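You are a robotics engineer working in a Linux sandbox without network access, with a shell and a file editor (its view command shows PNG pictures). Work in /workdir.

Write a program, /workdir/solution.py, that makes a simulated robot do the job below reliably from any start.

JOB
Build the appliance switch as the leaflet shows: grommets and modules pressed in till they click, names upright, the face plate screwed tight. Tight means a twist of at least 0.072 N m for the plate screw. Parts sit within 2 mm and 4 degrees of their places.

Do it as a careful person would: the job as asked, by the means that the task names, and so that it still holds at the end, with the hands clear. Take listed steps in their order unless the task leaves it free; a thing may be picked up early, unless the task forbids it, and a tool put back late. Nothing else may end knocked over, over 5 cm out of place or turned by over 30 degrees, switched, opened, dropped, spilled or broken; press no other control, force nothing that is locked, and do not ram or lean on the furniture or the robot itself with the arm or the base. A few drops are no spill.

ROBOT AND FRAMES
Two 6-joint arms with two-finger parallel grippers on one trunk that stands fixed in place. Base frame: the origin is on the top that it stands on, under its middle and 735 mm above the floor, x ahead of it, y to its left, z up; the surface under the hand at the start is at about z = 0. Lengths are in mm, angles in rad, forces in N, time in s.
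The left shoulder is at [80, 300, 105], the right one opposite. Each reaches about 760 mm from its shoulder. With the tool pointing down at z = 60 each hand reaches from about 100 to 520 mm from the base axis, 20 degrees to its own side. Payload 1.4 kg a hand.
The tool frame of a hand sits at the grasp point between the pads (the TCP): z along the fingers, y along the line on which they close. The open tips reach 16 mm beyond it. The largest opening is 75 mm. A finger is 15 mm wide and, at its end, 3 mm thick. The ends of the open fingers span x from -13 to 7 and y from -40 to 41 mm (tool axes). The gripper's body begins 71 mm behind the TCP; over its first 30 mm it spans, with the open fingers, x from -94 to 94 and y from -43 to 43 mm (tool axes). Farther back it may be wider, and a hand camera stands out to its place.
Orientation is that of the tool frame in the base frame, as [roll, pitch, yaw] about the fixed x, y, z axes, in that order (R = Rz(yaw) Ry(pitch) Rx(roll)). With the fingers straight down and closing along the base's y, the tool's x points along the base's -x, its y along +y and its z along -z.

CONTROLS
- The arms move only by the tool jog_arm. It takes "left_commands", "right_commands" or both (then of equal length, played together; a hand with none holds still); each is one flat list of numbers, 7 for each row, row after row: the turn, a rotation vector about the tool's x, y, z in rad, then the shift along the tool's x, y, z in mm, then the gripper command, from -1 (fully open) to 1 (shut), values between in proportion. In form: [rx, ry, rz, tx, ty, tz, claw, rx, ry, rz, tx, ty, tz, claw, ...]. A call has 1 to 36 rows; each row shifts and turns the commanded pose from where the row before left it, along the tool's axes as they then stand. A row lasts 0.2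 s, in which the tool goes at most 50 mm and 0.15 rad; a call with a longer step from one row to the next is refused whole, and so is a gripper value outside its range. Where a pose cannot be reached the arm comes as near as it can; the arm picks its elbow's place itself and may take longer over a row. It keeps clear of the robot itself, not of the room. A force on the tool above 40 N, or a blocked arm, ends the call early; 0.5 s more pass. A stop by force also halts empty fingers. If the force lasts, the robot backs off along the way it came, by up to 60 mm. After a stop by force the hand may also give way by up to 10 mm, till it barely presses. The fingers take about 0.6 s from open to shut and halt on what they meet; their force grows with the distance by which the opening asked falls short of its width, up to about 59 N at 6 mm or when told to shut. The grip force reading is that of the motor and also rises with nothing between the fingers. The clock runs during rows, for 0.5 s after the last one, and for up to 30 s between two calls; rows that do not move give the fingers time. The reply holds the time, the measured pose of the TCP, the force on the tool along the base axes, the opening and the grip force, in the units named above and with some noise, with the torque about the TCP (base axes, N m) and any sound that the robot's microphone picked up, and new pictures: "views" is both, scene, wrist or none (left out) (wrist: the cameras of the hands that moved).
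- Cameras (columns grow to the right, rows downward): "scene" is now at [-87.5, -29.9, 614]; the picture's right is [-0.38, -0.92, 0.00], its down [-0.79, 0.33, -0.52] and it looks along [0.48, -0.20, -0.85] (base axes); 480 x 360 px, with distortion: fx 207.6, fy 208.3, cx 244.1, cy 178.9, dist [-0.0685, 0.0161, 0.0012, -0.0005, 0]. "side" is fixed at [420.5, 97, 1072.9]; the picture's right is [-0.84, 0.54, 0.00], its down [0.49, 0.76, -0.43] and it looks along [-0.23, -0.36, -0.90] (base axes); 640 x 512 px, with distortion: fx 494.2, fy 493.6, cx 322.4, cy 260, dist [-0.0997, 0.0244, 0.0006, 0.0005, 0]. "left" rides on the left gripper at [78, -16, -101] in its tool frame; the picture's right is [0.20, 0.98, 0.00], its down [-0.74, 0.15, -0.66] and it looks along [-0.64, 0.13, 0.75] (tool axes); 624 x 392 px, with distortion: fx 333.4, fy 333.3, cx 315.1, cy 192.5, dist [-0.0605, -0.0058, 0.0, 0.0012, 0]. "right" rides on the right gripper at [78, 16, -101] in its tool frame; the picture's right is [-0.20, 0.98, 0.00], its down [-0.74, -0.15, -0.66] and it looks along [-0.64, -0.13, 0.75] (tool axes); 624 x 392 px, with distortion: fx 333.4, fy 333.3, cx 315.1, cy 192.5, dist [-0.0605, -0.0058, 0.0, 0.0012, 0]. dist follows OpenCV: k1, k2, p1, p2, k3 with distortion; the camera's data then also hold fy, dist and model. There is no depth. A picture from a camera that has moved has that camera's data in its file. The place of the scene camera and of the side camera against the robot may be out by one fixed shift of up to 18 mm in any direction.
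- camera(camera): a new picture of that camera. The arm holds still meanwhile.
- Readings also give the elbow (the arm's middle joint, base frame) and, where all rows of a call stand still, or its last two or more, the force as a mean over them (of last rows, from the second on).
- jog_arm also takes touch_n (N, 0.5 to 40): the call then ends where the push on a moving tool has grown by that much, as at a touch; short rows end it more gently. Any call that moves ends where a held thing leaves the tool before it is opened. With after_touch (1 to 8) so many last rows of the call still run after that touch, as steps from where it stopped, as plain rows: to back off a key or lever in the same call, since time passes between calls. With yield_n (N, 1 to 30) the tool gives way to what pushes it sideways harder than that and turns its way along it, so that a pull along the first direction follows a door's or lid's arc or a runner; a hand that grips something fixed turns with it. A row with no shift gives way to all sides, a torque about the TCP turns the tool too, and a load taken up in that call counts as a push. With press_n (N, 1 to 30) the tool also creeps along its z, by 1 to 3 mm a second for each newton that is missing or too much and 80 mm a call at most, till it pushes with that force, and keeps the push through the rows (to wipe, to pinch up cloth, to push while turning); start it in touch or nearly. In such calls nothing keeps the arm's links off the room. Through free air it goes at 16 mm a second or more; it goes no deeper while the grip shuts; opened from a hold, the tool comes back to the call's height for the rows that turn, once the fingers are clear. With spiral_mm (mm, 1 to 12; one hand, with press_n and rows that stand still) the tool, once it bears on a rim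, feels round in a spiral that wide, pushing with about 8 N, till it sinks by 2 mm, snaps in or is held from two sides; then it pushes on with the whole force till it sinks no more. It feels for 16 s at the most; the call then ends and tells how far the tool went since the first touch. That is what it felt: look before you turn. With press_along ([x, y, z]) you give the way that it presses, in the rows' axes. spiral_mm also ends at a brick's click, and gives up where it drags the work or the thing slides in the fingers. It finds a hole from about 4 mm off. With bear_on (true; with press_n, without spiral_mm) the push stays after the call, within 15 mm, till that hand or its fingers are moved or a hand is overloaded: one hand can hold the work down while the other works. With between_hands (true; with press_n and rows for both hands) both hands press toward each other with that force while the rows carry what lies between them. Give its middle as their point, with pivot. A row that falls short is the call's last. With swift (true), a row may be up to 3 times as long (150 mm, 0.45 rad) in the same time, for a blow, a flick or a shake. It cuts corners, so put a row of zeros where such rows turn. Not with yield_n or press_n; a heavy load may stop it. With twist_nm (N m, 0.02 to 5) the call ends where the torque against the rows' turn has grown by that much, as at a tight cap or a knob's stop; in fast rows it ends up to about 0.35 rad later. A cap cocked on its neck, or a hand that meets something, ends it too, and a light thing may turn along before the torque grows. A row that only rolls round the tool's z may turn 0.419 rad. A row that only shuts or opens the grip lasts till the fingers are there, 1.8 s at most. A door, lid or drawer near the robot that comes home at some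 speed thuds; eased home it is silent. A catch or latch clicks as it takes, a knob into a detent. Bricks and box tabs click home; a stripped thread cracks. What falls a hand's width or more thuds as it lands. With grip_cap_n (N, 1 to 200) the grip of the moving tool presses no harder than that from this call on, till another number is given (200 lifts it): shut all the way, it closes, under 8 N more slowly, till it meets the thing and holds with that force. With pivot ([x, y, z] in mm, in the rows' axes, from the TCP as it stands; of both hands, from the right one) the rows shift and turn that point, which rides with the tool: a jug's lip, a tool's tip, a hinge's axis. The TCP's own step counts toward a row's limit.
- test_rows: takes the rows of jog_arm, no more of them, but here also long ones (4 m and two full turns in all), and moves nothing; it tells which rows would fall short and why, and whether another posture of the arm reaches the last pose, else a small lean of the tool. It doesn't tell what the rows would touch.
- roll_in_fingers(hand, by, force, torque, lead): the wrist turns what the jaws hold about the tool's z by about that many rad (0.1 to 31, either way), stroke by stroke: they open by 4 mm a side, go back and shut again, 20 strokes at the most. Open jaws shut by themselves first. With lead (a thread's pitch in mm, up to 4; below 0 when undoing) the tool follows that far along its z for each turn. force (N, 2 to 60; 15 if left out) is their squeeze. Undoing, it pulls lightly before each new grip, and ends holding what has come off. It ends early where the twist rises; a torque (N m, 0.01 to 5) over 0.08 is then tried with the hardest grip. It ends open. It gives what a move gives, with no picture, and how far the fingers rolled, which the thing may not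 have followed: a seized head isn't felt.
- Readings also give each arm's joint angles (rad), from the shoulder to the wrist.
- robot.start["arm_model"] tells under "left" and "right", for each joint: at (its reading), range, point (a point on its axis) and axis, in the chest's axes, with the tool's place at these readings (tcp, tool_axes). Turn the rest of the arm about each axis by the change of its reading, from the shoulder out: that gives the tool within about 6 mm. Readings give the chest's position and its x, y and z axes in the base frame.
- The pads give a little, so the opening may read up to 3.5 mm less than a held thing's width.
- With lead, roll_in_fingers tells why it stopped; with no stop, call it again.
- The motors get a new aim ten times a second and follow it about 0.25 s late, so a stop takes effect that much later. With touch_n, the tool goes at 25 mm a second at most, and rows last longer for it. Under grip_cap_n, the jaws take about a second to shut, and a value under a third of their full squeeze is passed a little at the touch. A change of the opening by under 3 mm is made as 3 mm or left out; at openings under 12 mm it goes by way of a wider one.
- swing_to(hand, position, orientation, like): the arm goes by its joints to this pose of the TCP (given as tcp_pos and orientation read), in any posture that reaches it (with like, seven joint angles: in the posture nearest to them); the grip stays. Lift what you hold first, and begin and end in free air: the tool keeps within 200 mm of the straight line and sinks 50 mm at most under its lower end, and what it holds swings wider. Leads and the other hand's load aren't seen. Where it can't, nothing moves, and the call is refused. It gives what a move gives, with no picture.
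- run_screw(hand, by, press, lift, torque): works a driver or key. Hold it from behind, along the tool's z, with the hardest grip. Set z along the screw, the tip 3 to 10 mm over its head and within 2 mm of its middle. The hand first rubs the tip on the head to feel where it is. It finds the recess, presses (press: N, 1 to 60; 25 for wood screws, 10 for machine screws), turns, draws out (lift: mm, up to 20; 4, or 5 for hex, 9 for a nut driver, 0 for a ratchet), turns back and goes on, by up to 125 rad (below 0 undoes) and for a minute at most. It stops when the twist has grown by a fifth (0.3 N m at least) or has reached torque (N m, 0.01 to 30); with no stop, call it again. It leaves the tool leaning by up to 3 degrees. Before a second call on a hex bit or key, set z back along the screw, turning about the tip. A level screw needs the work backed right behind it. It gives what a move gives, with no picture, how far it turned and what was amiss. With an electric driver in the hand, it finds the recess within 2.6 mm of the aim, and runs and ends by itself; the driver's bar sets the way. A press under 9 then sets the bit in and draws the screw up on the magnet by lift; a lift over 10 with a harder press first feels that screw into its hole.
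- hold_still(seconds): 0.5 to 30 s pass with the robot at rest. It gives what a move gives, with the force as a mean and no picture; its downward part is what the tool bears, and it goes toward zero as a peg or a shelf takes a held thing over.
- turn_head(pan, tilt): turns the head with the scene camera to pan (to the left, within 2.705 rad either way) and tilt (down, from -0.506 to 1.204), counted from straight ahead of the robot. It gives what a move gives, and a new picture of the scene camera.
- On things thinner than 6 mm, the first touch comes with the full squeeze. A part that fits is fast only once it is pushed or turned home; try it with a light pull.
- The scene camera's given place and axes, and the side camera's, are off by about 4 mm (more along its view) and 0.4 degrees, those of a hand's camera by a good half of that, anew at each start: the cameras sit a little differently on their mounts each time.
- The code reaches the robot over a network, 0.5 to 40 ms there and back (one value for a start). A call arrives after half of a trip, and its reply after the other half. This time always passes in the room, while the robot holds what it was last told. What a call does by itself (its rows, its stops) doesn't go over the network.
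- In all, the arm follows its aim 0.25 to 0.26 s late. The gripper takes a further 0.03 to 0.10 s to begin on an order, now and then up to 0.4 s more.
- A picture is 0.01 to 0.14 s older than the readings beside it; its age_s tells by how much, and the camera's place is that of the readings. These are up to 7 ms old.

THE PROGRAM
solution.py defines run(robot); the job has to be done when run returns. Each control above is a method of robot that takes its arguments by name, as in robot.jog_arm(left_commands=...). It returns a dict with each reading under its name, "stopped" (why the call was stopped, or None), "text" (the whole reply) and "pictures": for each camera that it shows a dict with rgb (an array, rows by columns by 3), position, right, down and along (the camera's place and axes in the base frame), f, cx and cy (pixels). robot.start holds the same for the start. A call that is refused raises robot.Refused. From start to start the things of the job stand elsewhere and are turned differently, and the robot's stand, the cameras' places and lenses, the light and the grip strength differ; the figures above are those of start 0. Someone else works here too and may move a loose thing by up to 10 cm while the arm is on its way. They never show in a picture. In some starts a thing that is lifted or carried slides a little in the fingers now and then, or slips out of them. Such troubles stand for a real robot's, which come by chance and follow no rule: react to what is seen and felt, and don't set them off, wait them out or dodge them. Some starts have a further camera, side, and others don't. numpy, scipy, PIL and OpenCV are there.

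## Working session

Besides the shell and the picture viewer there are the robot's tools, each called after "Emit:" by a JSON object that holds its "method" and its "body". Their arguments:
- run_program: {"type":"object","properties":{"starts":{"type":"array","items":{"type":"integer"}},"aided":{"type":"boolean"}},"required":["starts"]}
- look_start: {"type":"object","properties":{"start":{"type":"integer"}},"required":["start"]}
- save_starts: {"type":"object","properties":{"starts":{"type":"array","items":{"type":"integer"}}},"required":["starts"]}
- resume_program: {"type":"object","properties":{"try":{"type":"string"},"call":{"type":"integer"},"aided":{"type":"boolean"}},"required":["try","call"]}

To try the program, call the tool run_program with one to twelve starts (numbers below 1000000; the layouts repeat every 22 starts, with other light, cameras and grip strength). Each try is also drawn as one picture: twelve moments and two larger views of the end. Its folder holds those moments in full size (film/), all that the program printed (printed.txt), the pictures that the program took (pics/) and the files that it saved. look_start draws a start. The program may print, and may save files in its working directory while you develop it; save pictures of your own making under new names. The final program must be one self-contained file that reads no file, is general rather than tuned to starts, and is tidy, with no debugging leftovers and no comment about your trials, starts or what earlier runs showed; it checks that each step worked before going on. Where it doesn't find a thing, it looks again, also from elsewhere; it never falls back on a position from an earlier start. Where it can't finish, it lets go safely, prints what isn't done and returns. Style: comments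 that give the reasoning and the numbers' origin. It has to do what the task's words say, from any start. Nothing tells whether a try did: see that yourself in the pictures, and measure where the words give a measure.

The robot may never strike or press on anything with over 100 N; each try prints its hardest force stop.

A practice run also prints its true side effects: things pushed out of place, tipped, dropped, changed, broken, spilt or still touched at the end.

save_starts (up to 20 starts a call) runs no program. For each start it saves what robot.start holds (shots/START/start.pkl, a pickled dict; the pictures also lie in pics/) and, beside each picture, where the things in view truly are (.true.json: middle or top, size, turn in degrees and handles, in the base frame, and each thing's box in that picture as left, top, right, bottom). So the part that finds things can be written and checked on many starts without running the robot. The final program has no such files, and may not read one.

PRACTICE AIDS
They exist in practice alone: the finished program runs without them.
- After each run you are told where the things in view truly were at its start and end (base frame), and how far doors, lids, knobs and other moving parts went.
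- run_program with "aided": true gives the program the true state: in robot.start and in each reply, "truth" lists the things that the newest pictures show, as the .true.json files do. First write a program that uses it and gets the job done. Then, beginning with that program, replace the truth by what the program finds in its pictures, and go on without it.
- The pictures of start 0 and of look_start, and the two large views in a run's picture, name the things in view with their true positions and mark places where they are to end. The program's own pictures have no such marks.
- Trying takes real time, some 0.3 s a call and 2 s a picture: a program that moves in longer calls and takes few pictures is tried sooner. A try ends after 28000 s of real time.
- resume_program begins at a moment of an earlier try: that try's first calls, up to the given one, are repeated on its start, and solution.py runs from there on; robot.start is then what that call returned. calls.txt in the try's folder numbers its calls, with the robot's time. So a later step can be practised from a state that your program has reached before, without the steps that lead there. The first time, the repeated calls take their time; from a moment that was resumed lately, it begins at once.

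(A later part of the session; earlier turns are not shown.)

```bash
cd /workdir && cat src/g_build.py
```

```text
# ---------------------------------------------------------------------------------------------
# The job
# ---------------------------------------------------------------------------------------------

SCREW_SLOTS = (20, -20)     # y of the screws in their block
SCREW_FOOT = 11             # the height of their feet there
SCREW_PROUD = 5             # how far a head stands over the plate before it is turned
PITCH = 0.8                 # of an M5 thread
TWIST = 0.08                # N m: the 0.072 asked for, and a margin


class Step:
    """A part and its seat in the box's frame; entry is the height at which it starts to go in.

    Parts are held with the camera looking along their -y, so for a part that is alike either way
    round the seat's yaw says from which side the hand comes.
    """

    def __init__(self, title, kind, seat, entry, name=None):
        self.title, self.kind, self.seat, self.entry, self.name = title, kind, seat, entry, name
        self.home = None            # where the part was taken from
        self.last = None            # where it left the fingers
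        self.astray = None          # the part, if it has been seen to lie amiss since
        self.misses = 0             # how often it has stood on the rim
        self.shift = np.zeros(2)    # by how much its aim is corrected for that
        self.presses = 0
        self.turned = 0.0           # rad by which a screw has been turned in

    def caught(self, off):
        """For a tilted plate. The window's edge at its high end lies on a module, so the plate
        belongs farther that way, by about its play."""
        self.shift = np.clip(self.shift + 0.7 * np.array([-off[4], off[3]]) / np.linalg.norm(off[3:5]), -2, 2)


def leaflet_steps():
    """The leaflet's steps, up to the screws standing in their holes."""
    # The fingers slope outward on the side away from the camera: that side faces the box's middle.
    steps = [Step(f"{side} grommet", GROMMETS, flat(*hole, FLOOR - FLANGE[0], yaw), FLOOR)
             for side, hole, yaw in zip(("left", "right"), HOLES, (0, np.pi))]
    steps += [Step(f"{side} yoke", YOKES, flat(x, 0, LEDGE, np.pi), RIM - 1)
              for side, x in zip(("top", "bottom"), ROWS)]
    # A row is filled toward the camera, so that no neighbour hides the next window.
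    top = LEDGE + THICK
    for x, names in zip(ROWS, np.reshape(list(COLOURS), (2, 4)).tolist()):
        steps += [Step(f"{name} module", MODULES, flat(x, y, top - BEZEL[0]), top, name)
                  for y, name in zip(WINDOWS[::-1], names[::-1])]
    steps += [Step("face plate", PLATES, flat(0, 0, RIM, np.pi), top - BEZEL[0] + BEZEL[1])]
    return steps + [Step(f"{side} screw", SCREWS, flat(0, y, RIM, np.pi / 2 - 0.2), RIM + THICK)
                    for side, y in zip(("left", "right"), POSTS)]


class Builder:
    def __init__(self, robot):
        self.arm = Arm(robot, "right")
        self.eye = Eye(self.arm)
        self.table = Table(self.eye)
        self.steps = leaflet_steps()
        self.step = None            # the one in hand
        self.held = None            # its part's pose in the tool's frame
        self.doubts = 0             # failures since it was gripped
        self.slots = list(SCREW_SLOTS)

    def prepare(self):
        self.arm.anchor()
        self.eye.calibrate()
        self.table.survey()

    def persist(self, step, advance, tries=12):
        """Calls advance until it says that the step is done, and gets clear after each failure."""
        self.step, failures = step, 0
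        for _ in range(3 * tries):
            try:
                if advance():
                    return
            except (Failed, self.arm.robot.Refused) as trouble:
                print(f"{step.title}: {trouble}")
                failures += 1
                self.get_clear()
                if failures == tries:
                    break
                self.doubts += 1
        raise Failed(f"{step.title}: given up")

    def fit_part(self, step):
        def advance():
            """Does what is next, going by what the fingers hold and the camera sees."""
            if self.holds() and self.doubts >= 5 and step.kind is not SCREWS:
                self.put_back()                     # the next grip may be a better one
            elif self.holds():
                if self.doubts % 2:
                    self.inspect()
                self.insert()
            elif step.last is not None and self.sits():
                return True
            elif step.kind is SCREWS:
                self.pick_screw()
            else:
                self.pick()

        self.arm.heard = ""
        self.persist(step, advance)
        if step.kind is not SCREWS:
            self.table.built = Shape((self.table.built, np.eye(4)), (step.kind.shape, step.seat))
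        if step.name:
            self.table.names.remove(step.name)

    def grips(self):
        """Whether the opening suits the part. The pads give, so it reads up to 3.5 mm too narrow."""
        return self.arm.claw == 1 and -3.6 < self.arm.opening - self.step.kind.width < 1.5

    def holds(self):
        return self.held is not None and self.grips()

    def part(self):
        return self.arm.tool @ self.held

    def rise(self, height=105):
        arm = self.arm
        if arm.tool[2, 3] < height - 5:
            arm.move(arm.leaned(moved(arm.tool, z=12)), pace=10, learn=False)
            arm.move(arm.leaned(at_height(arm.tool, max(height, arm.tool[2, 3]))), learn=False)
        arm.anchor()

    def get_clear(self):
        """After a failure. A part may also slip out on the way up, so that is tried again."""
        arm = self.arm
        for attempt in range(4):
            if self.held is not None and not self.grips():
                self.step.last, self.held = self.part(), None
            try:
                if attempt > 1:                     # by the shoulder alone, which is always in range
                    arm.sink(-30)
                return self.rise()
            except (Failed, arm.robot.Refused) as trouble:
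                print(f"On the way up: {trouble}")
        raise Failed("the hand does not come clear")

    def let_go(self, room):
        self.step.last, self.held = self.part(), None
        self.arm.grip(self.step.kind.width + 2 * room)
        self.rise(110)

    def put_back(self):
        """Sets the held part down where it was taken from."""
        arm, step = self.arm, self.step
        down = arm.leaned(step.home @ inverse(self.held))
        arm.travel(moved(down, z=25))
        arm.move(moved(down, z=3), pace=10)
        arm.sink(arm.tool[2, 3] - down[2, 3] + 1.5)
        self.let_go(5)
        step.last = None

    # ----- taking parts -----

    def grasps(self, thing):
        """All ways to take a thing, the plainest first: (cost, its pose, the tool's in that, opening).

        The thing's frame is turned so that the camera looks along its y.
        """
        arm, kind = self.arm, thing.kind
        bearing = np.arctan2(*(thing.pose[:2, 3] - arm.axis)[::-1])
        # Only on the rack can the fingertips reach below a part.
        tips = kind.tips if abs(thing.pose[2, 3] - RAILS) < 9 else max(kind.tips, 2.5)
        sides = (-1, 1) if kind is MODULES else (-1,)
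        leans = (-0.4, -0.25, -0.1, 0, 0.1, 0.2, 0.3, 0.4, 0.5, 0.6)
        # A lean across the pads tips the part as they shut, which a screw in its hole won't do.
        cants = (0,) if kind is SCREWS else (0, -0.08, 0.08, -0.16, 0.16)
        # Close to the arm's foot the hand stays to one side, and one finger draws the part over.
        asides = (0, -7, 7, -13, 13) if kind in SMALL and arm.reach(thing.pose) < 170 else (0,)
        options = []
        for k, side, lean, cant, aside, room in itertools.product(
                range(kind.turns), sides, leans, cants, asides, (7, 4.5)):
            T = thing.pose @ flat(yaw=2 * np.pi * k / kind.turns)
            hold = hand_at(aside, 0, tips, side * np.pi / 2, lean) @ pose(rotation=turn([cant, 0, 0]))
            cost = (abs(wrap(yaw_of(T) + side * np.pi / 2 - bearing)) + 3 * (side > 0) + 0.4 * (7 - room)
                    + 4 * abs(lean - 0.3 * (kind is SCREWS)) + 15 * abs(cant) + 0.2 * abs(aside))
            options.append((cost, T, hold @ pose((0, 0, -TIPS)), min(75, kind.width + 2 * (room + abs(aside)))))
        return sorted(options, key=lambda option: option[0])

    def plan_grasp(self, thing):
        """The plainest grasp that is in reach and clear of everything else: (hold, opening)."""
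        arm, blocks = self.arm, self.table.work().blocks + self.table.obstacles(but=thing)
        best, plan = -np.inf, None
        for cost, T, hold, opening in self.grasps(thing):
            if -cost < best:
                break
            if arm.joints_for(T @ hold, margin=0.035) is None:
                continue
            try:
                way = arm.way_out(T @ hold, 105)
                way += [pose((a[:3, 3] + b[:3, 3]) / 2, b[:3, :3]) for a, b in zip(way, way[1:])]
                # A move ends up to 3 mm off, so each millimetre less than that weighs heavily.
                merit = min(clearance(np.vstack([arm.outline(tool, opening) for tool in way]), blocks) - 3.5, 0) - cost
                if merit > best and arm.keeps_off_itself(T @ hold):
                    best, plan = merit, (T, hold, opening)
            except Failed:
                continue
        if plan is None:
            raise Failed(f"the {thing.kind.name} is out of reach")
        thing.pose = plan[0]
        self.arm.ask(plan[2])
        return plan[1]

    def shut_on(self, T):
        """Grips the part at T, and works out how it lies then: flat pads square it and centre it."""
        arm, kind, before = self.arm, self.step.kind, self.arm.opening
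        arm.grip(0)
        if not self.grips():
            opening = arm.opening
            arm.grip(before)
            raise Failed(f"the fingers shut to {opening} mm, which is no {kind.name}")
        held = inverse(arm.tool) @ T
        pinch = apply(held, (0, 0, kind.tips + 4)) * [1, 0, 1]
        held[:3, :3] = turn(np.cross(held[:3, 0], [0, np.sign(held[1, 0]), 0])) @ held[:3, :3]
        self.held = pose(pinch, held[:3, :3]) @ pose((0, 0, -kind.tips - 4))
        self.doubts = 0
        if self.step.home is None:
            self.step.home = self.part()

    def pick(self):
        """Comes down in stages and looks again at each, since the part may be moved meanwhile."""
        arm, table, step, kind = self.arm, self.table, self.step, self.step.kind
        thing = step.astray or table.find(kind, step.name)
        hold = self.plan_grasp(thing)
        arm.travel(moved(thing.pose @ hold, z=45))
        view = self.eye.look()
        table.confirm(thing, view, 30 if kind in FLAT else 15)
        if kind in SMALL:
            table.scan(view, SMALL)
        hold = self.plan_grasp(thing)
        over = arm.leaned(moved(thing.pose @ hold, z=kind.size[2] - kind.tips + 8))
        if np.linalg.norm(gap(over, arm.tool)[3:]) > 0.5:
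            arm.travel(over)
        else:
            arm.move(over)
        table.confirm(thing, self.eye.look(), 6)
        if step.name and not step.astray and table.choose(kind, step.name) is not thing:
            raise Failed("from close by, the module has another colour")
        grasp = arm.leaned(thing.pose @ hold)
        arm.move(at_height(grasp, (grasp[2, 3] + over[2, 3]) / 2), moved(grasp, z=1), pace=15)
        # A grip that is too deep would stand on the yoke before the module has clicked.
        for _ in range(3):
            arm.level((thing.pose @ hold)[2, 3])
            table.confirm(thing, self.eye.look(), 3)
            if abs(gap(thing.pose @ hold, arm.tool)[2]) < 1.2:
                break
        self.shut_on(thing.pose)
        table.forget(thing)
        step.last = step.astray = None
        if not self.nearly_home():
            arm.move(arm.leaned(moved(arm.tool, z=30)), pace=20, learn=False)
            arm.anchor()
            self.find_held(self.eye.look())

    def pick_screw(self):
        """Takes the next screw by its head. The block's edges show where it stands."""
        arm, table = self.arm, self.table
        if not self.slots:
            raise Failed("no screw is left in the block")
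        block = table.find(BLOCKS)
        block.pose = flat(*block.pose[:3, 3], wrap(yaw_of(block.pose) - yaw_of(table.layout), np.pi)
                          + yaw_of(table.layout))
        screw = Thing(SCREWS, block.pose @ pose((0, self.slots[0], SCREW_FOOT)))
        hold = self.plan_grasp(screw)
        slot = inverse(block.pose) @ screw.pose
        arm.travel(moved(screw.pose @ hold, z=40))
        table.confirm(block, self.eye.look(), 15)
        arm.move(arm.leaned(moved(block.pose @ slot @ hold, z=12)))
        # The finger that comes first tips the screw, and the pads keep it so: the hand is centred.
        for round_ in range(3):
            table.confirm(block, self.eye.look(), 6)
            before = arm.aim
            arm.settle(block.pose @ slot @ hold, (0, 0, TIPS), 0.5, 9, round_ == 0)
            if arm.aim is before:
                break
        arm.level((block.pose @ slot @ hold)[2, 3], 0.6)
        table.confirm(block, self.eye.look(), 3)
        self.shut_on(block.pose @ slot)
        self.slots.pop(0)
        self.step.last = None
        arm.move(arm.leaned(moved(arm.tool, z=12)), pace=6, learn=False)
        arm.move(arm.leaned(moved(arm.tool, z=28)), pace=15, learn=False)
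        arm.anchor()
        self.find_held(self.eye.look())

    def fit_held(self, view, slide, spread):
        """Fits the part in the fingers. Gives the match and the part's pose in the tool's frame."""
        kind = self.step.kind
        if not self.holds():
            raise Failed(f"the {kind.name} has left the fingers")
        pinch = pose((0, 0, kind.tips + 4))         # it can only swing about the pads
        fit = Fit(view, Shape((kind.shape, inverse(pinch))), self.part() @ pinch @ from_step(np.array(slide, float)),
                  spread, front=self.table.work())
        return fit.match, inverse(self.arm.tool) @ fit.pose @ inverse(pinch)

    def find_held(self, view):
        """Finds the part in the fingers, where it may have slid or swung. This takes a plain
        background: over the box there are too many edges to mistake for its own."""
        screw = self.step.kind is SCREWS
        # The pads leave a part no play across them, but a screw's head is too low to be squared.
        crooked = (0, -0.1, 0.1, -0.2, 0.2) if screw else (0,)
        spread = [0.5, 1, 1.5, 0.03, 0.06 if screw else 0.015, 0.015]
        match, held = 0, None
        for slides in ([(0, 0, 0, 0, b, 0) for b in crooked],
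                       itertools.product([0], (0, -3, 3), (0, -3, -6), (0, -0.15, 0.15, -0.3, 0.3), crooked[:3], [0])):
            best = max((self.fit_held(view, slide, spread) for slide in slides), key=lambda fit: fit[0])
            if best[0] > match + 0.08:
                match, held = best
            if match > 0.78:
                break
        if match < 0.66:
            raise Failed(f"the {self.step.kind.name} does not show in the fingers as it was taken")
        self.held = held

    def inspect(self):
        """Looks at the held part afresh, over the place that it came from."""
        self.arm.travel(moved(self.step.home @ inverse(self.held), z=45 + 5 * (self.doubts % 3)))
        self.find_held(self.eye.look())

    # ----- putting them in -----

    def see_box(self, view, part):
        """The box's pose as this view has it. Close up that beats the calibration by a millimetre."""
        eye, built, front = self.eye, self.table.built, Shape((self.step.kind.shape, part))

        def best(guesses, spread, reaches):
            return max((Fit(view, built, T, [spread] * 3 + [spread / 250] * 3, reaches, front) for T in guesses),
                       key=lambda fit: fit.match)

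        fit = best([eye.box], 1.5, (6, 4, 3, 2))
        if fit.match < 0.78:                        # it may have been pushed, by the hand or by someone
            other = best([eye.box] + box_places(view, built, eye.box), 3, (10, 8, 6, 4, 3, 2))
            fit = other if other.match > fit.match + 0.05 else fit
        if fit.match < 0.55 or apart(fit.pose, eye.box) > 10:
            self.rise(120)
            eye.find_box_again(built)
            raise Failed("the box was not where it had been")
        if apart(fit.pose, eye.box) > 3:
            eye.box = flat(*fit.pose[:2, 3], 0, yaw_of(fit.pose))
        if self.step.kind is not SCREWS:
            return fit.pose
        # A screw has to pass the plate, which has some play on the box.
        modules = Shape(*[(MODULE, fit.pose @ step.seat) for step in self.steps if step.name])
        plate = Fit(view, PLATE, fit.pose @ pose((0, 0, RIM)), [1, 1, 0.2, 1e-3, 1e-3, 0.01], (3, 2), modules)
        return plate.pose @ pose((0, 0, -RIM))

    def see_entry(self, touching=False):
        """Looks at the held part and the box. Gives the pose at which the part starts to go in."""
        view, kind = self.eye.look(), self.step.kind
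        # A long part may be swung by what it touches; a small one stays, and hardly shows then.
        if kind in FLAT or not touching:
            match, held = self.fit_held(view, np.zeros(6), [0.15, 0.3, 0.8, 0.03 if touching else 0.01, 0.005, 0.005])
            if match > 0.72:
                self.held = held
            elif match < 0.45 and kind is not SCREWS:       # brass does not always show against brass
                raise Failed(f"the {kind.name} has shifted in the fingers")
        return self.see_box(view, self.part()) @ at_height(self.step.seat, self.step.entry)

    def line_up(self):
        """Settles the held part over its entry, looking again until that changes nothing."""
        arm, step = self.arm, self.step
        over = at_height(self.eye.box @ step.seat, step.entry + 14) @ inverse(self.held)
        arm.travel(over, 85 + max(step.kind.tips, 8) + TIPS)
        for round_ in range(4):
            entry, before = moved(self.see_entry(), *step.shift), arm.aim
            arm.settle(entry @ inverse(self.held), self.held[:3, 3], 0.35 if step.kind is SCREWS else 0.45,
                       afresh=round_ == 0)
            if arm.aim is before:
                break
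        return entry

    def enter(self, entry):
        """Lowers the held part through its entry. The arm gives, so only a picture tells if it did."""
        arm, step, foot = self.arm, self.step, self.held[:3, 3]
        arm.sink(self.part()[2, 3] - entry[2, 3] + 4.5, foot)
        for rubs in (False, True):
            if rubs:                                # on the hole's wall, perhaps: a light push
                arm.ramp(arm.q + arm.sag + arm.lag_for([0, 0, -7], foot), 4)
            entry = self.see_entry(touching=True)
            off = gap(self.part(), entry)
            tilted = step.kind in FLAT and np.linalg.norm(off[3:5]) > 0.035
            if off[2] < -2.2 and not tilted:
                return entry
        if tilted and step.kind is PLATES:
            step.caught(off)
        else:
            # A picture leaves the part's distance open. Its foot stands on the rim, which settles
            # that; besides, the next tries go a little to either side along the line of sight.
            ray = self.part()[:3, 3] - (arm.tool @ self.eye.mount)[:3, 3]
            aside = (0, -0.7, 0.7, 0, -1.4, 1.4)[step.misses % 6]
            step.shift = ray[:2] * (0.7 * np.clip(off[2], -2, 2) / ray[2] + aside / np.linalg.norm(ray[:2]))
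            step.misses += 1
        raise Failed("it stands on the rim")

    def press(self, seated, forces):
        """Pushes harder and harder, straight down, until there is a click."""
        arm, foot = self.arm, self.held[:3, 3]
        for force in forces:
            q = arm.joints_for(at_height(seated, arm.tool[2, 3]), arm.q)
            if q is None or (self.step.kind.clicks and "snap" in arm.heard):
                break
            arm.ramp(q + arm.sag + arm.lag_for([0, 0, -force], foot), 3)
        arm.ramp(arm.q + arm.sag, 3)

    def nearly_home(self):
        """Whether the held part is in its hole and only wants a harder push."""
        step, part = self.step, self.part()
        return step.kind.clicks and apart(part, self.eye.box @ step.seat) < 5 and part[2, 3] < step.entry - 2.5

    def insert(self):
        arm, step, kind = self.arm, self.step, self.step.kind
        entry = self.see_entry(touching=True) if self.nearly_home() else self.enter(self.line_up())
        if kind is PLATES:
            # The fingertips stand on the modules by now; these guide the plate down the last 4 mm.
            arm.ramp(arm.q + arm.sag, 2)
            return self.let_go(1.5)
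        # From here on the part is not to be pulled: the box would come up with it.
        try:
            seated = moved(entry, z=step.seat[2, 3] - step.entry) @ inverse(self.held)
            arm.move(seated, pace=8, learn=False)
            step.presses += 1
            self.press(seated, range(11, 36, 4) if kind.clicks else [5])
        finally:
            self.let_go(5.5 if kind is SCREWS else 3)

    def sits(self):
        """Whether the part that has left the fingers is home. If it lies amiss, that is noted."""
        step, kind = self.step, self.step.kind
        seat = self.eye.box @ step.seat
        step.astray = None
        if apart(step.last, seat) > 25:
            return False
        if kind is SCREWS:
            return step.presses > 0                 # it was seen to go in, and is felt when turned
        if kind.clicks and "snap" in self.arm.heard:
            return True
        for yaw in (None, -0.9, 0.9):
            if yaw is not None:
                self.arm.travel(hand_at(*seat[:2, 3], 110, yaw_of(self.eye.box) + yaw))
            view = self.eye.look()
            box = self.see_box(view, seat)
            fits = [Fit(view, kind.shape, moved(box @ step.seat, z=high), [2, 2, 3, 0.04, 0.04, 0.05],
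                        front=Shape((self.table.built, box))) for high in (0, 4, 8, 12, 17)]
            fit = max(fits, key=lambda fit: fit.match + 0.05 * (fit is fits[0]))
            if fit.match < (0.83 if kind in FLAT else SURE - 0.06):     # the box's edges mimic a frame's
                continue
            off = gap(fit.pose, box @ step.seat)
            # 2 mm and 4 degrees are allowed; a picture is good to half of that, and less in height.
            if np.linalg.norm(off[:2]) < 2.2 and off[2] < 2.8 and abs(off[3:]).max() < (0.06 if kind.clicks else 0.03):
                if not kind.clicks:
                    return True
                if step.presses >= 3:
                    print(f"{step.title}: in its place after three hard pushes, but no click was heard")
                    return True
            step.astray = Thing(kind, fit.pose)
        if step.astray and kind is PLATES and tilt_of(step.astray.pose) > 0.04:
            step.caught(gap(step.astray.pose, seat))
        print(f"{step.title}: it is not home yet")
        return False

    # ----- tightening -----

    def tighten(self):
        """Turns a screw in by its head, stroke by stroke, until the twist is reached."""
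        arm, step = self.arm, self.step
        arm.ask(22)
        seat = self.eye.box @ step.seat
        bearing = np.arctan2(*(seat[:2, 3] - arm.axis)[::-1])
        first, last = bearing + 1.35, bearing - 1.45        # as much as goes into one call
        arm.travel(hand_at(*seat[:2, 3], 110, bearing))
        hole = apply(self.see_box(self.eye.look(), seat) @ step.seat, (0, 0, THICK))

        def over(yaw, height):
            return hand_at(*hole[:2], hole[2] + TIPS + height, yaw)

        # The head is only 4 mm high, so the plate's height is taken by touch.
        arm.move(over(first, 12))
        arm.settle(over(first, 0), (0, 0, TIPS), 0.7, 11)
        arm.level(over(first, 2)[2, 3])
        arm.sink(4)
        arm.ramp(arm.q + arm.sag + arm.lag_for([0, 0, -4]), 3)
        arm.ramp(arm.q + arm.sag, 2)
        touch = arm.tool[2, 3] - TIPS - hole[2]
        if abs(touch) > 4:
            raise Failed("the fingertips do not meet the plate beside the screw")
        hole[2] += touch
        stops = 0
        for _ in range(26):
            proud = SCREW_PROUD - PITCH * step.turned / (2 * np.pi)
            height = 0.7 if stops else max(proud - 2, 0.7)
            if apart(arm.tool, pose(hole)) > 5:
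                raise Failed("the hand has been pushed off the screw")
            # The wrist is led into the stroke's direction first, or its friction would count as twist.
            arm.move(over(first + 0.2, height + 1.5), over(first, height + 1))
            arm.level(over(first, height)[2, 3], 0.5)
            arm.grip(0)
            roll = arm.q[5]
            try:
                if not self.grips():
                    raise Failed(f"the fingers shut to {arm.opening} mm, which is no screw's head")
                # A stop may come from the arm's own friction, so it has to come again, and more
                # often if the thread is not yet used up.
                if stops >= (2 if proud < 1 else 5):
                    # A last stroke in which the pads slip leaves all the twist that they can give.
                    arm.move(over(first - 1.2, height), pace=20, learn=False)
                    return True
                arm.move(over(last, height - 0.3), learn=False, twist_nm=TWIST)
                stops = 0
            except Failed as trouble:
                if "torque" in str(trouble):
                    stops += 1
                elif "left the tool" not in str(trouble):
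                    raise
            finally:
                step.turned += abs(arm.q[5] - roll)
                arm.grip(22)
        raise Failed("the twist does not rise")

    def screw_tight(self, step):
        self.persist(step, self.tighten, 4)
        self.get_clear()

    def withdraw(self):
        """Ends with an empty, open hand, over the table and clear of the work."""
        arm = self.arm
        self.get_clear()
        if self.holds():
            self.put_back()
        arm.ask(75)
        arm.travel(hand_at(*(arm.axis + 280 * heading(-1.1)), 140, -1.1), 120)


def run(robot):
    builder = Builder(robot)
    jobs = [("finding the things", builder.prepare)]
    jobs += [(step.title, partial(builder.fit_part, step)) for step in builder.steps]
    jobs += [(f"tightening the {step.title}", partial(builder.screw_tight, step))
             for step in builder.steps if step.kind is SCREWS]
    try:
        while jobs:
            jobs[0][1]()
            jobs.pop(0)
        print("The switch is built.")
    except (Failed, robot.Refused) as trouble:
        print(f"Stopped: {trouble}. Not done: {', '.join(title for title, _ in jobs)}.")
    try:
        builder.withdraw()
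    except (Failed, robot.Refused) as trouble:
        print(f"The hand could not be withdrawn: {trouble}")
```

Emit:
{"method": "resume_program", "body": {"try": "028_start40", "call": 593, "aided": true}}

```text
start 40: the program ran to its end; ended at 2167 s after 568 calls; force stops 0; side effects: none; picture: runs/029_start40/film.png
truly, at the start (base frame, mm): grid yoke middle [191.0, -99.0, 22.0], turned -91.0 degrees; grid yoke middle [269.0, -100.0, 22.0], turned -91.0 degrees; face plate middle [396.0, -102.0, 22.0], turned -91.0 degrees; cable grommet middle [385.0, -457.0, 8.0], turned -93.0 degrees; cable grommet middle [399.0, -515.0, 8.0], turned -61.0 degrees; oven switch module middle [334.0, -508.0, 17.0], turned -105.0 degrees; hob switch module middle [178.0, -585.0, 17.0], turned -53.0 degrees; hood switch module middle [411.0, -567.0, 17.0], turned -98.0 degrees; boiling tap switch module middle [160.0, -353.0, 17.0], turned -103.0 degrees; fridge switch module middle [253.0, -623.0, 17.0], turned -80.0 degrees; freezer switch module middle [400.0, -612.0, 17.0], turned -97.0 degrees; dishwasher switch module middle [196.0, -409.0, 17.0], turned -119.0 degrees; wine cooler switch module middle [290.0, -456.0, 17.0], turned -69.0 degrees; plate screw middle [458.0, -495.0, 21.0], turned -96.0 degrees; leg socket middle [356.0, 243.0, 28.0], turned -90.0 degrees; levelling foot middle [465.0, 243.0, 21.0], turned -90.0 degrees
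truly, at the end (base frame, mm): grid yoke middle [322.0, -291.0, 52.0], turned -90.0 degrees; grid yoke middle [386.0, -291.0, 52.0], turned -90.0 degrees; face plate middle [354.0, -291.0, 64.0], turned -90.0 degrees; cable grommet middle [366.0, -263.0, 23.0], turned -152.0 degrees; cable grommet middle [366.0, -319.0, 23.0], turned 59.0 degrees; oven switch module middle [386.0, -251.0, 55.0], turned -90.0 degrees; hob switch module middle [386.0, -278.0, 55.0], turned -90.0 degrees; hood switch module middle [386.0, -305.0, 55.0], turned -91.0 degrees; boiling tap switch module middle [386.0, -332.0, 55.0], turned -90.0 degrees; fridge switch module middle [322.0, -251.0, 56.0], turned -90.0 degrees; freezer switch module middle [322.0, -278.0, 55.0], turned -90.0 degrees; dishwasher switch module middle [322.0, -305.0, 55.0], turned -90.0 degrees; wine cooler switch module middle [322.0, -332.0, 56.0], turned -90.0 degrees; leg socket middle [356.0, 243.0, 28.0], turned -90.0 degrees; levelling foot middle [465.0, 243.0, 21.0], turned -90.0 degrees; socket block middle [310.0, 243.0, 9.0], turned -90.0 degrees
face plate: it stands on the rim
face plate: it stands on the rim
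face plate: it stands on the rim
face plate: it stands on the rim
face plate: it stands on the rim
left screw: it stands on the rim
right screw: it stands on the rim
left screw: the hand has been pushed off the screw
The switch is built.
```

```bash
cd /workdir && cat src/a_geometry.py src/b_arm.py
```

```text
"""Builds the appliance switch with the right arm, guided by that arm's hand camera."""
import itertools
from functools import lru_cache, partial

import cv2
import numpy as np
from scipy import ndimage, optimize
from scipy.spatial.transform import Rotation


class Failed(Exception):
    """A step that did not work; the message says what was seen or felt."""


# ---------------------------------------------------------------------------------------------
# Poses: 4 x 4 matrices, in mm and rad
# ---------------------------------------------------------------------------------------------

def turn(vector):
    return cv2.Rodrigues(np.asarray(vector, float))[0]


def pose(position=(0, 0, 0), rotation=None):
    T = np.eye(4)
    T[:3, 3] = position
    if rotation is not None:
        T[:3, :3] = rotation
    return T


def flat(x=0, y=0, z=0, yaw=0):
    return pose((x, y, z), turn([0, 0, yaw]))


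def inverse(T):
    return pose(-T[:3, :3].T @ T[:3, 3], T[:3, :3].T)


def apply(T, points):
    return np.asarray(points, float) @ T[:3, :3].T + T[:3, 3]


def from_step(step):
    """The pose for six numbers: a shift and a rotation vector."""
    return pose(step[:3], turn(step[3:]))


def to_step(T):
    return np.r_[T[:3, 3], Rotation.from_matrix(T[:3, :3]).as_rotvec()]


def gap(goal, now):
    """The shift and the turn, in base axes, that lead from one pose to another."""
    return np.r_[goal[:3, 3] - now[:3, 3], to_step(goal @ inverse(now))[3:]]


def moved(T, x=0, y=0, z=0):
    return pose((x, y, z)) @ T


def at_height(T, z):
    return moved(T, z=z - T[2, 3])


def yaw_of(T):
    return np.arctan2(T[1, 0], T[0, 0])


def tilt_of(T):
    return np.arccos(np.clip(T[2, 2], -1, 1))


def wrap(angle, period=2 * np.pi):
    return (angle + period / 2) % period - period / 2


def heading(angle):
    return np.array([np.cos(angle), np.sin(angle)])


def apart(A, B):
    """The distance of two poses, seen from above."""
    return np.linalg.norm(A[:2, 3] - B[:2, 3])


def hand_at(x, y, z, yaw, lean=0.0):
    """The tool pointing down, its camera looking along yaw; lean swings the tips that way."""
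    return flat(x, y, z, yaw) @ pose(rotation=turn([0, np.pi - lean, 0]))


# ---------------------------------------------------------------------------------------------
# The arm
# ---------------------------------------------------------------------------------------------

JOINTS = [0, 1, 3, 4, 5, 6]                                 # the third of the seven never moves
STIFFNESS = np.array([80, 80, 80, 10, 10, 10]) * 1e3        # N mm/rad: force read over lag read
FRICTION = np.array([5, 10, 11, 11, 7, 6]) * 1e-3           # rad by which a moving joint trails
MOST_SAG = 0.014                                            # rad; more than that is no sag but a touch


def eased(rows):
    """Shares of a way, slow at both ends and nowhere faster than in so many even rows."""
    rows = int(np.ceil(rows * np.pi / 2)) + 1
    return (1 - np.cos(np.arange(1, rows + 1) * np.pi / rows)) / 2


class Chain:
    """The arm's kinematics, from robot.start["arm_model"]."""

    def __init__(self, start, side):
        model, chest = start["arm_model"][side], np.array(start["chest position"])
        self.rest = np.array(model["at"])[JOINTS]
        self.limits = np.array(model["range"])[JOINTS]
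        self.points = np.array(model["point"])[JOINTS] + chest
        axes = np.array(model["axis"])[JOINTS]
        self.axes = axes / np.linalg.norm(axes, axis=1, keepdims=True)
        self.tool = pose(model["tcp"] + chest,
                         Rotation.from_matrix(np.transpose(model["tool_axes"])).as_matrix())

    def forward(self, q):
        """The tool's pose and its Jacobian."""
        R, t, axes, points = np.eye(3), np.zeros(3), [], []
        for axis, point, angle in zip(self.axes, self.points, q - self.rest):
            axes.append(R @ axis)
            points.append(R @ point + t)
            R = R @ turn(axis * angle)
            t = points[-1] - R @ point
        T = pose(t, R) @ self.tool
        return T, np.vstack([np.cross(axes, T[:3, 3] - points).T, np.transpose(axes)])

    def solve(self, goal, q):
        """The joint angles near q that give this pose, or None."""
        for _ in range(40):
            T, J = self.forward(q)
            step = np.linalg.lstsq(J, gap(goal, T), rcond=None)[0]
            if abs(step).max() < 1e-5:
                return q
            q = q + step * min(1, 0.3 / abs(step).max())
        return None


class Arm:
    """Moves the hand to true poses in spite of joint offsets, sag and friction.

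    A joint comes to rest short of its aim by sag + friction in the way it last went. The sag is
    tracked from move to move and both are added to the aim. Since rows are steps from the last
    commanded pose, that pose is kept here as well.
    """

    def __init__(self, robot, side):
        self.robot, self.side = robot, side
        self.chain = Chain(robot.start, side)
        self.axis = self.chain.points[0, :2]        # where the arm's first joint stands
        self.offsets = np.zeros(6)                  # true joint angle minus reading
        self.sag = np.zeros(6)
        self.ring = 290                             # how far from its axis the hand swings freely
        self.claw = -1.0
        self.heard = ""
        self.read(robot.start)
        self.aim = self.q.copy()

    def read(self, reply):
        """Takes in a reply. Joint and pose readings are merged, each weighed by its noise."""
        self.reply = reply
        q = np.array(reply[self.side + "_joint angles"])[JOINTS]
        told = pose(reply[self.side + "_tcp_pos"],
                    Rotation.from_euler("xyz", reply[self.side + "_orientation"]).as_matrix())
        T, J = self.chain.forward(q)
        weight = 1 / np.array([0.15] * 3 + [1.5e-3] * 3)
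        rows = np.vstack([J * weight[:, None], np.eye(6) / 0.7e-3])
        self.q = q + np.linalg.lstsq(rows, np.r_[gap(told, T) * weight, np.zeros(6)], rcond=None)[0]
        self.opening = reply[self.side + "_opening"]
        self.heard += str(reply.get("heard", ""))

    @property
    def tool(self):
        return self.chain.forward(self.q + self.offsets)[0]

    def joints_for(self, goal, near=None, margin=0.02):
        """The readings at which the hand truly has this pose, or None if it is out of reach."""
        if near is None:
            # The posture at the start, swung toward the goal and rolled to its yaw.
            bearing = np.arctan2(*(goal[:2, 3] - self.axis)[::-1])
            near = np.r_[bearing, self.chain.rest[1:5], wrap(bearing - yaw_of(goal) + np.pi)]
        q = self.chain.solve(goal, near + self.offsets)
        if q is None:
            return None
        q = q - self.offsets
        low, high = self.chain.limits.T
        return q if ((q > low + margin) & (q < high - margin)).all() else None

    def outline(self, T, opening):
        """Points on the hand at T, and on the wrist's motor: 168 mm behind the TCP that sticks out
        from the roll axis by 100 mm, always away from the arm's foot."""
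        hub = apply(T, (-44, 0, -168))
        side = np.r_[heading(np.arctan2(*(hub[:2] - self.axis)[::-1]) + np.pi / 2), 0]
        axes = np.array([np.cross(T[:3, 2], side), side, T[:3, 2]])
        motor = np.array(list(itertools.product(range(0, 106, 15), (-34, -12, 12, 34), (-34, 34))))
        return np.vstack([apply(T, hand_points(opening)), hub + motor @ axes])

    def leaned(self, goal):
        """The pose with the tips swung outward as far as the wrist's range makes necessary."""
        out = goal[:2, 3] - self.axis
        hinge = np.array([out[1], -out[0], 0]) / np.linalg.norm(out)
        for lean in np.arange(0, 0.9, 0.03):
            T = pose(goal[:3, 3], turn(lean * hinge) @ goal[:3, :3])
            if self.joints_for(T, margin=0.035) is not None:
                return T
        raise Failed("a pose is out of reach")

    def rows(self, aims):
        """The rows through these joint aims, as jog_arm takes them; a still row is exactly zero."""
        poses = [self.chain.forward(aim)[0] for aim in [self.aim, *aims]]
        steps = [to_step(inverse(a) @ b).round(7) for a, b in zip(poses, poses[1:])]
        return {self.side + "_commands": [float(value) for step in steps
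                                          for value in (*step[3:], *step[:3], self.claw)]}

    def send(self, aims, **options):
        """Plays a list of joint aims, one to a row."""
        for first in range(0, len(aims), 36):
            some = aims[first:first + 36]
            self.read(self.robot.jog_arm(**self.rows(some), **options))
            if self.reply["stopped"] or any("out of reach" in key for key in self.reply):
                self.aim = self.q.copy()
                raise Failed(self.reply["stopped"] or "a pose was out of reach")
            self.aim = some[-1]

    def anchor(self):
        """Makes the commanded pose known again, as it shifts a little whenever the hand bears on
        something. swing_to is the one control that sets it outright."""
        self.aim = self.q + self.sag
        T = self.chain.forward(self.aim)[0]
        self.read(self.robot.swing_to(
            hand=self.side, position=T[:3, 3].tolist(),
            orientation=Rotation.from_matrix(T[:3, :3]).as_euler("xyz").tolist(),
            like=self.reply[self.side + "_joint angles"]))

    def path(self, start, goal, pace, q):
        """Joint angles along a straight line, eased at both ends, at most pace mm to a row."""
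        step = gap(goal, start)
        rows = max(np.linalg.norm(step[:3]) / pace, np.linalg.norm(step[3:]) / min(0.13, pace / 200))
        path = []
        for share in eased(rows):
            q = self.joints_for(pose(start[:3, 3] + share * step[:3],
                                     turn(share * step[3:]) @ start[:3, :3]), q)
            if q is None:
                raise Failed("a pose on the way is out of reach")
            path.append(q)
        return path

    def move(self, *goals, pace=40, learn=True, **options):
        """Goes through these poses along straight lines."""
        start, path = self.tool, [self.q]
        for goal in goals:
            path += self.path(start, goal, pace, path[-1])
            start = goal
        self.follow(path, learn, **options)

    def swing(self, start, end):
        """Joint angles straight from one posture to another, eased at both ends."""
        poses = [self.chain.forward(q)[0] for q in np.linspace(start, end, 11)]
        steps = np.array([to_step(inverse(a) @ b) for a, b in zip(poses, poses[1:])])
        rows = 10 * max(np.linalg.norm(steps[:, :3], axis=1).max() / 40,
                        np.linalg.norm(steps[:, 3:], axis=1).max() / 0.13)
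        return [start + share * (end - start) for share in eased(rows)]

    def way_out(self, T, height):
        """The poses that lead from T up to a height and in to where the arm can swing freely."""
        way = [T]
        if T[2, 3] < height - 3:
            way.append(self.leaned(at_height(T, height)))
        if self.reach(T) > self.ring + 1:
            way.append(self.leaned(self.drawn_in(way[-1], self.ring)))
        return way

    def reach(self, T):
        return np.linalg.norm(T[:2, 3] - self.axis)

    def drawn_in(self, T, reach):
        return moved(T, *((T[:2, 3] - self.axis) * min(0, reach / self.reach(T) - 1)))

    def route(self, goal, height=105):
        """The way to a pose over the top of what is on the table, the TCP at this height or more."""
        start, goal, path = self.tool, self.leaned(goal), [self.q]
        out, back = self.way_out(start, height), self.way_out(goal, height)[::-1]
        for a, b in zip(out, out[1:]):
            path += self.path(a, b, 40, path[-1])
        path += self.swing(path[-1], self.joints_for(back[0]))
        for a, b in zip(back, back[1:]):
            path += self.path(a, b, 40, path[-1])
        return path

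    def travel(self, goal, height=105):
        self.follow(self.route(goal, height))

    def keeps_off_itself(self, goal):
        """Asks the robot whether it can go there. It only ever minds poses near the arm's foot."""
        if self.reach(goal) > 200:
            return True
        path = self.route(self.drawn_in(goal, self.reach(goal) - 4))
        aims = [path[k] + self.sag for k in np.linspace(0, len(path) - 1, 12).astype(int)]
        return "fall short" not in self.robot.test_rows(**self.rows(aims))["text"]

    def follow(self, path, learn=True, **options):
        """Plays a path of joint angles. In touch with things, learn is to be off."""
        lag, aims, ways = self.aim - self.q - self.sag, [], np.zeros(6)
        for before, q in zip(path, path[1:]):
            # A joint that turns about first has to be led through its friction; one that hardly
            # moves keeps its lag, as breaking it loose would only scatter it.
            share = np.clip(abs(q - before) / 0.004, 0, 1)
            lag = lag + share * (np.sign(q - before) * FRICTION * 0.8 - lag)
            ways = ways + share * (np.sign(q - before) - ways)
            aims.append(q + self.sag + np.clip(lag, -1.5 * FRICTION, 1.5 * FRICTION))
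        self.send(aims, **options)
        if learn:
            self.learn(0.3 * abs(ways) * (self.aim - self.q - self.sag - ways * FRICTION))

    def learn(self, change):
        self.sag = np.clip(self.sag + change, -MOST_SAG, MOST_SAG)

    def shake(self, q, used=True):
        """Brings the joints in use to q by a dying shake, which frees them from their friction."""
        aim = np.where(used, q + self.sag, self.aim)
        swing = FRICTION * [1, 1, -1, 1, 1, 1] * used       # the elbow against shoulder and wrist
        way = self.swing(self.aim, aim) if abs(aim - self.aim).max() > 0.04 else []
        self.send(way + [aim + swing * size * (-1) ** k for k, size in enumerate(np.linspace(2.8, 0.9, 10))]
                  + [aim])
        self.learn(0.6 * (self.aim - self.q - self.sag) * used)

    def jacobian(self, point):
        """For a point that rides with the tool."""
        T, J = self.chain.forward(self.q + self.offsets)
        J[:3] += np.cross(J[3:].T, T[:3, :3] @ point).T
        return J

    def settle(self, goal, point=(0, 0, 0), within=0.45, above=8.0, afresh=True):
        """Stops above a goal pose, on the arc on which sink() then brings a point of the tool to
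        within so many mm of where the goal has it."""
        allowed = np.array([within, within, 2.5, 0.015, 0.015, 0.008])
        target = self.joints_for(goal, self.q)
        if target is None:
            raise Failed("a pose is out of reach")
        target[1] += above / self.jacobian(point)[2, 1]
        if afresh:
            self.shake(target)
        for _ in range(7):
            # What is left of an error once the shoulder has brought the point down, and the height.
            J = self.jacobian(point)
            J = (J - np.outer(J[:, 1] * [1, 1, 0, 1, 1, 1], J[2]) / J[2, 1]) / allowed[:, None]
            error = J @ (target - self.q)
            if abs(error).max() < 1:
                return
            # Each joint that is shaken comes to rest some 1.5 mrad off: use those that leave least.
            options = []
            for used in map(np.array, itertools.product((False, True), repeat=6)):
                if used.any():
                    change = np.zeros(6)
                    change[used] = np.linalg.lstsq(J[:, used], error, rcond=None)[0]
                    left = np.sum((error - J @ change) ** 2) + np.sum((1.2e-3 * J[:, used]) ** 2)
                    options.append((left + 0.01 * used.sum() + np.sum((change / 0.03) ** 2), change, used))
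            _, change, used = min(options, key=lambda option: option[0])
            self.shake(self.q + change, used)

    def sink(self, depth, point=(0, 0, 0)):
        """Lowers the hand by the shoulder alone. The other joints stay stuck, so the line is kept."""
        change = -depth / self.jacobian(point)[2, 1]
        aim = self.aim.copy()
        aim[1] = self.q[1] + self.sag[1] + change + np.sign(change) * FRICTION[1]
        rows = 2 + int(abs(depth) / 3)
        self.send([self.aim + (aim - self.aim) * (k + 1) / rows for k in range(rows)])

    def level(self, height, within=0.8):
        """Brings the TCP to a height that it is near already, unless something is in the way."""
        sag = self.sag
        for _ in range(5):
            if abs(self.tool[2, 3] - height) < within:
                return
            self.sink(self.tool[2, 3] - height)
            self.learn(np.eye(6)[1] * 0.7 * np.clip(height - self.tool[2, 3], -2, 2) / self.jacobian((0, 0, 0))[2, 1])
        self.sag = sag

    def lag_for(self, force, point=(0, 0, 0)):
        """How far the aims must lie beyond the joints for this force at a point of the tool."""
        return self.jacobian(point)[:3].T @ force / STIFFNESS

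    def ramp(self, aim, rows):
        self.send([self.aim + (aim - self.aim) * (k + 1) / rows for k in range(rows)])

    def ask(self, opening):
        """Sets the opening in mm for the rows to come; 0 is the hardest grip."""
        self.claw = float(np.clip(1 - opening / 37.5, -1, 1))

    def grip(self, opening):
        self.ask(opening)
        self.send([self.aim])
```

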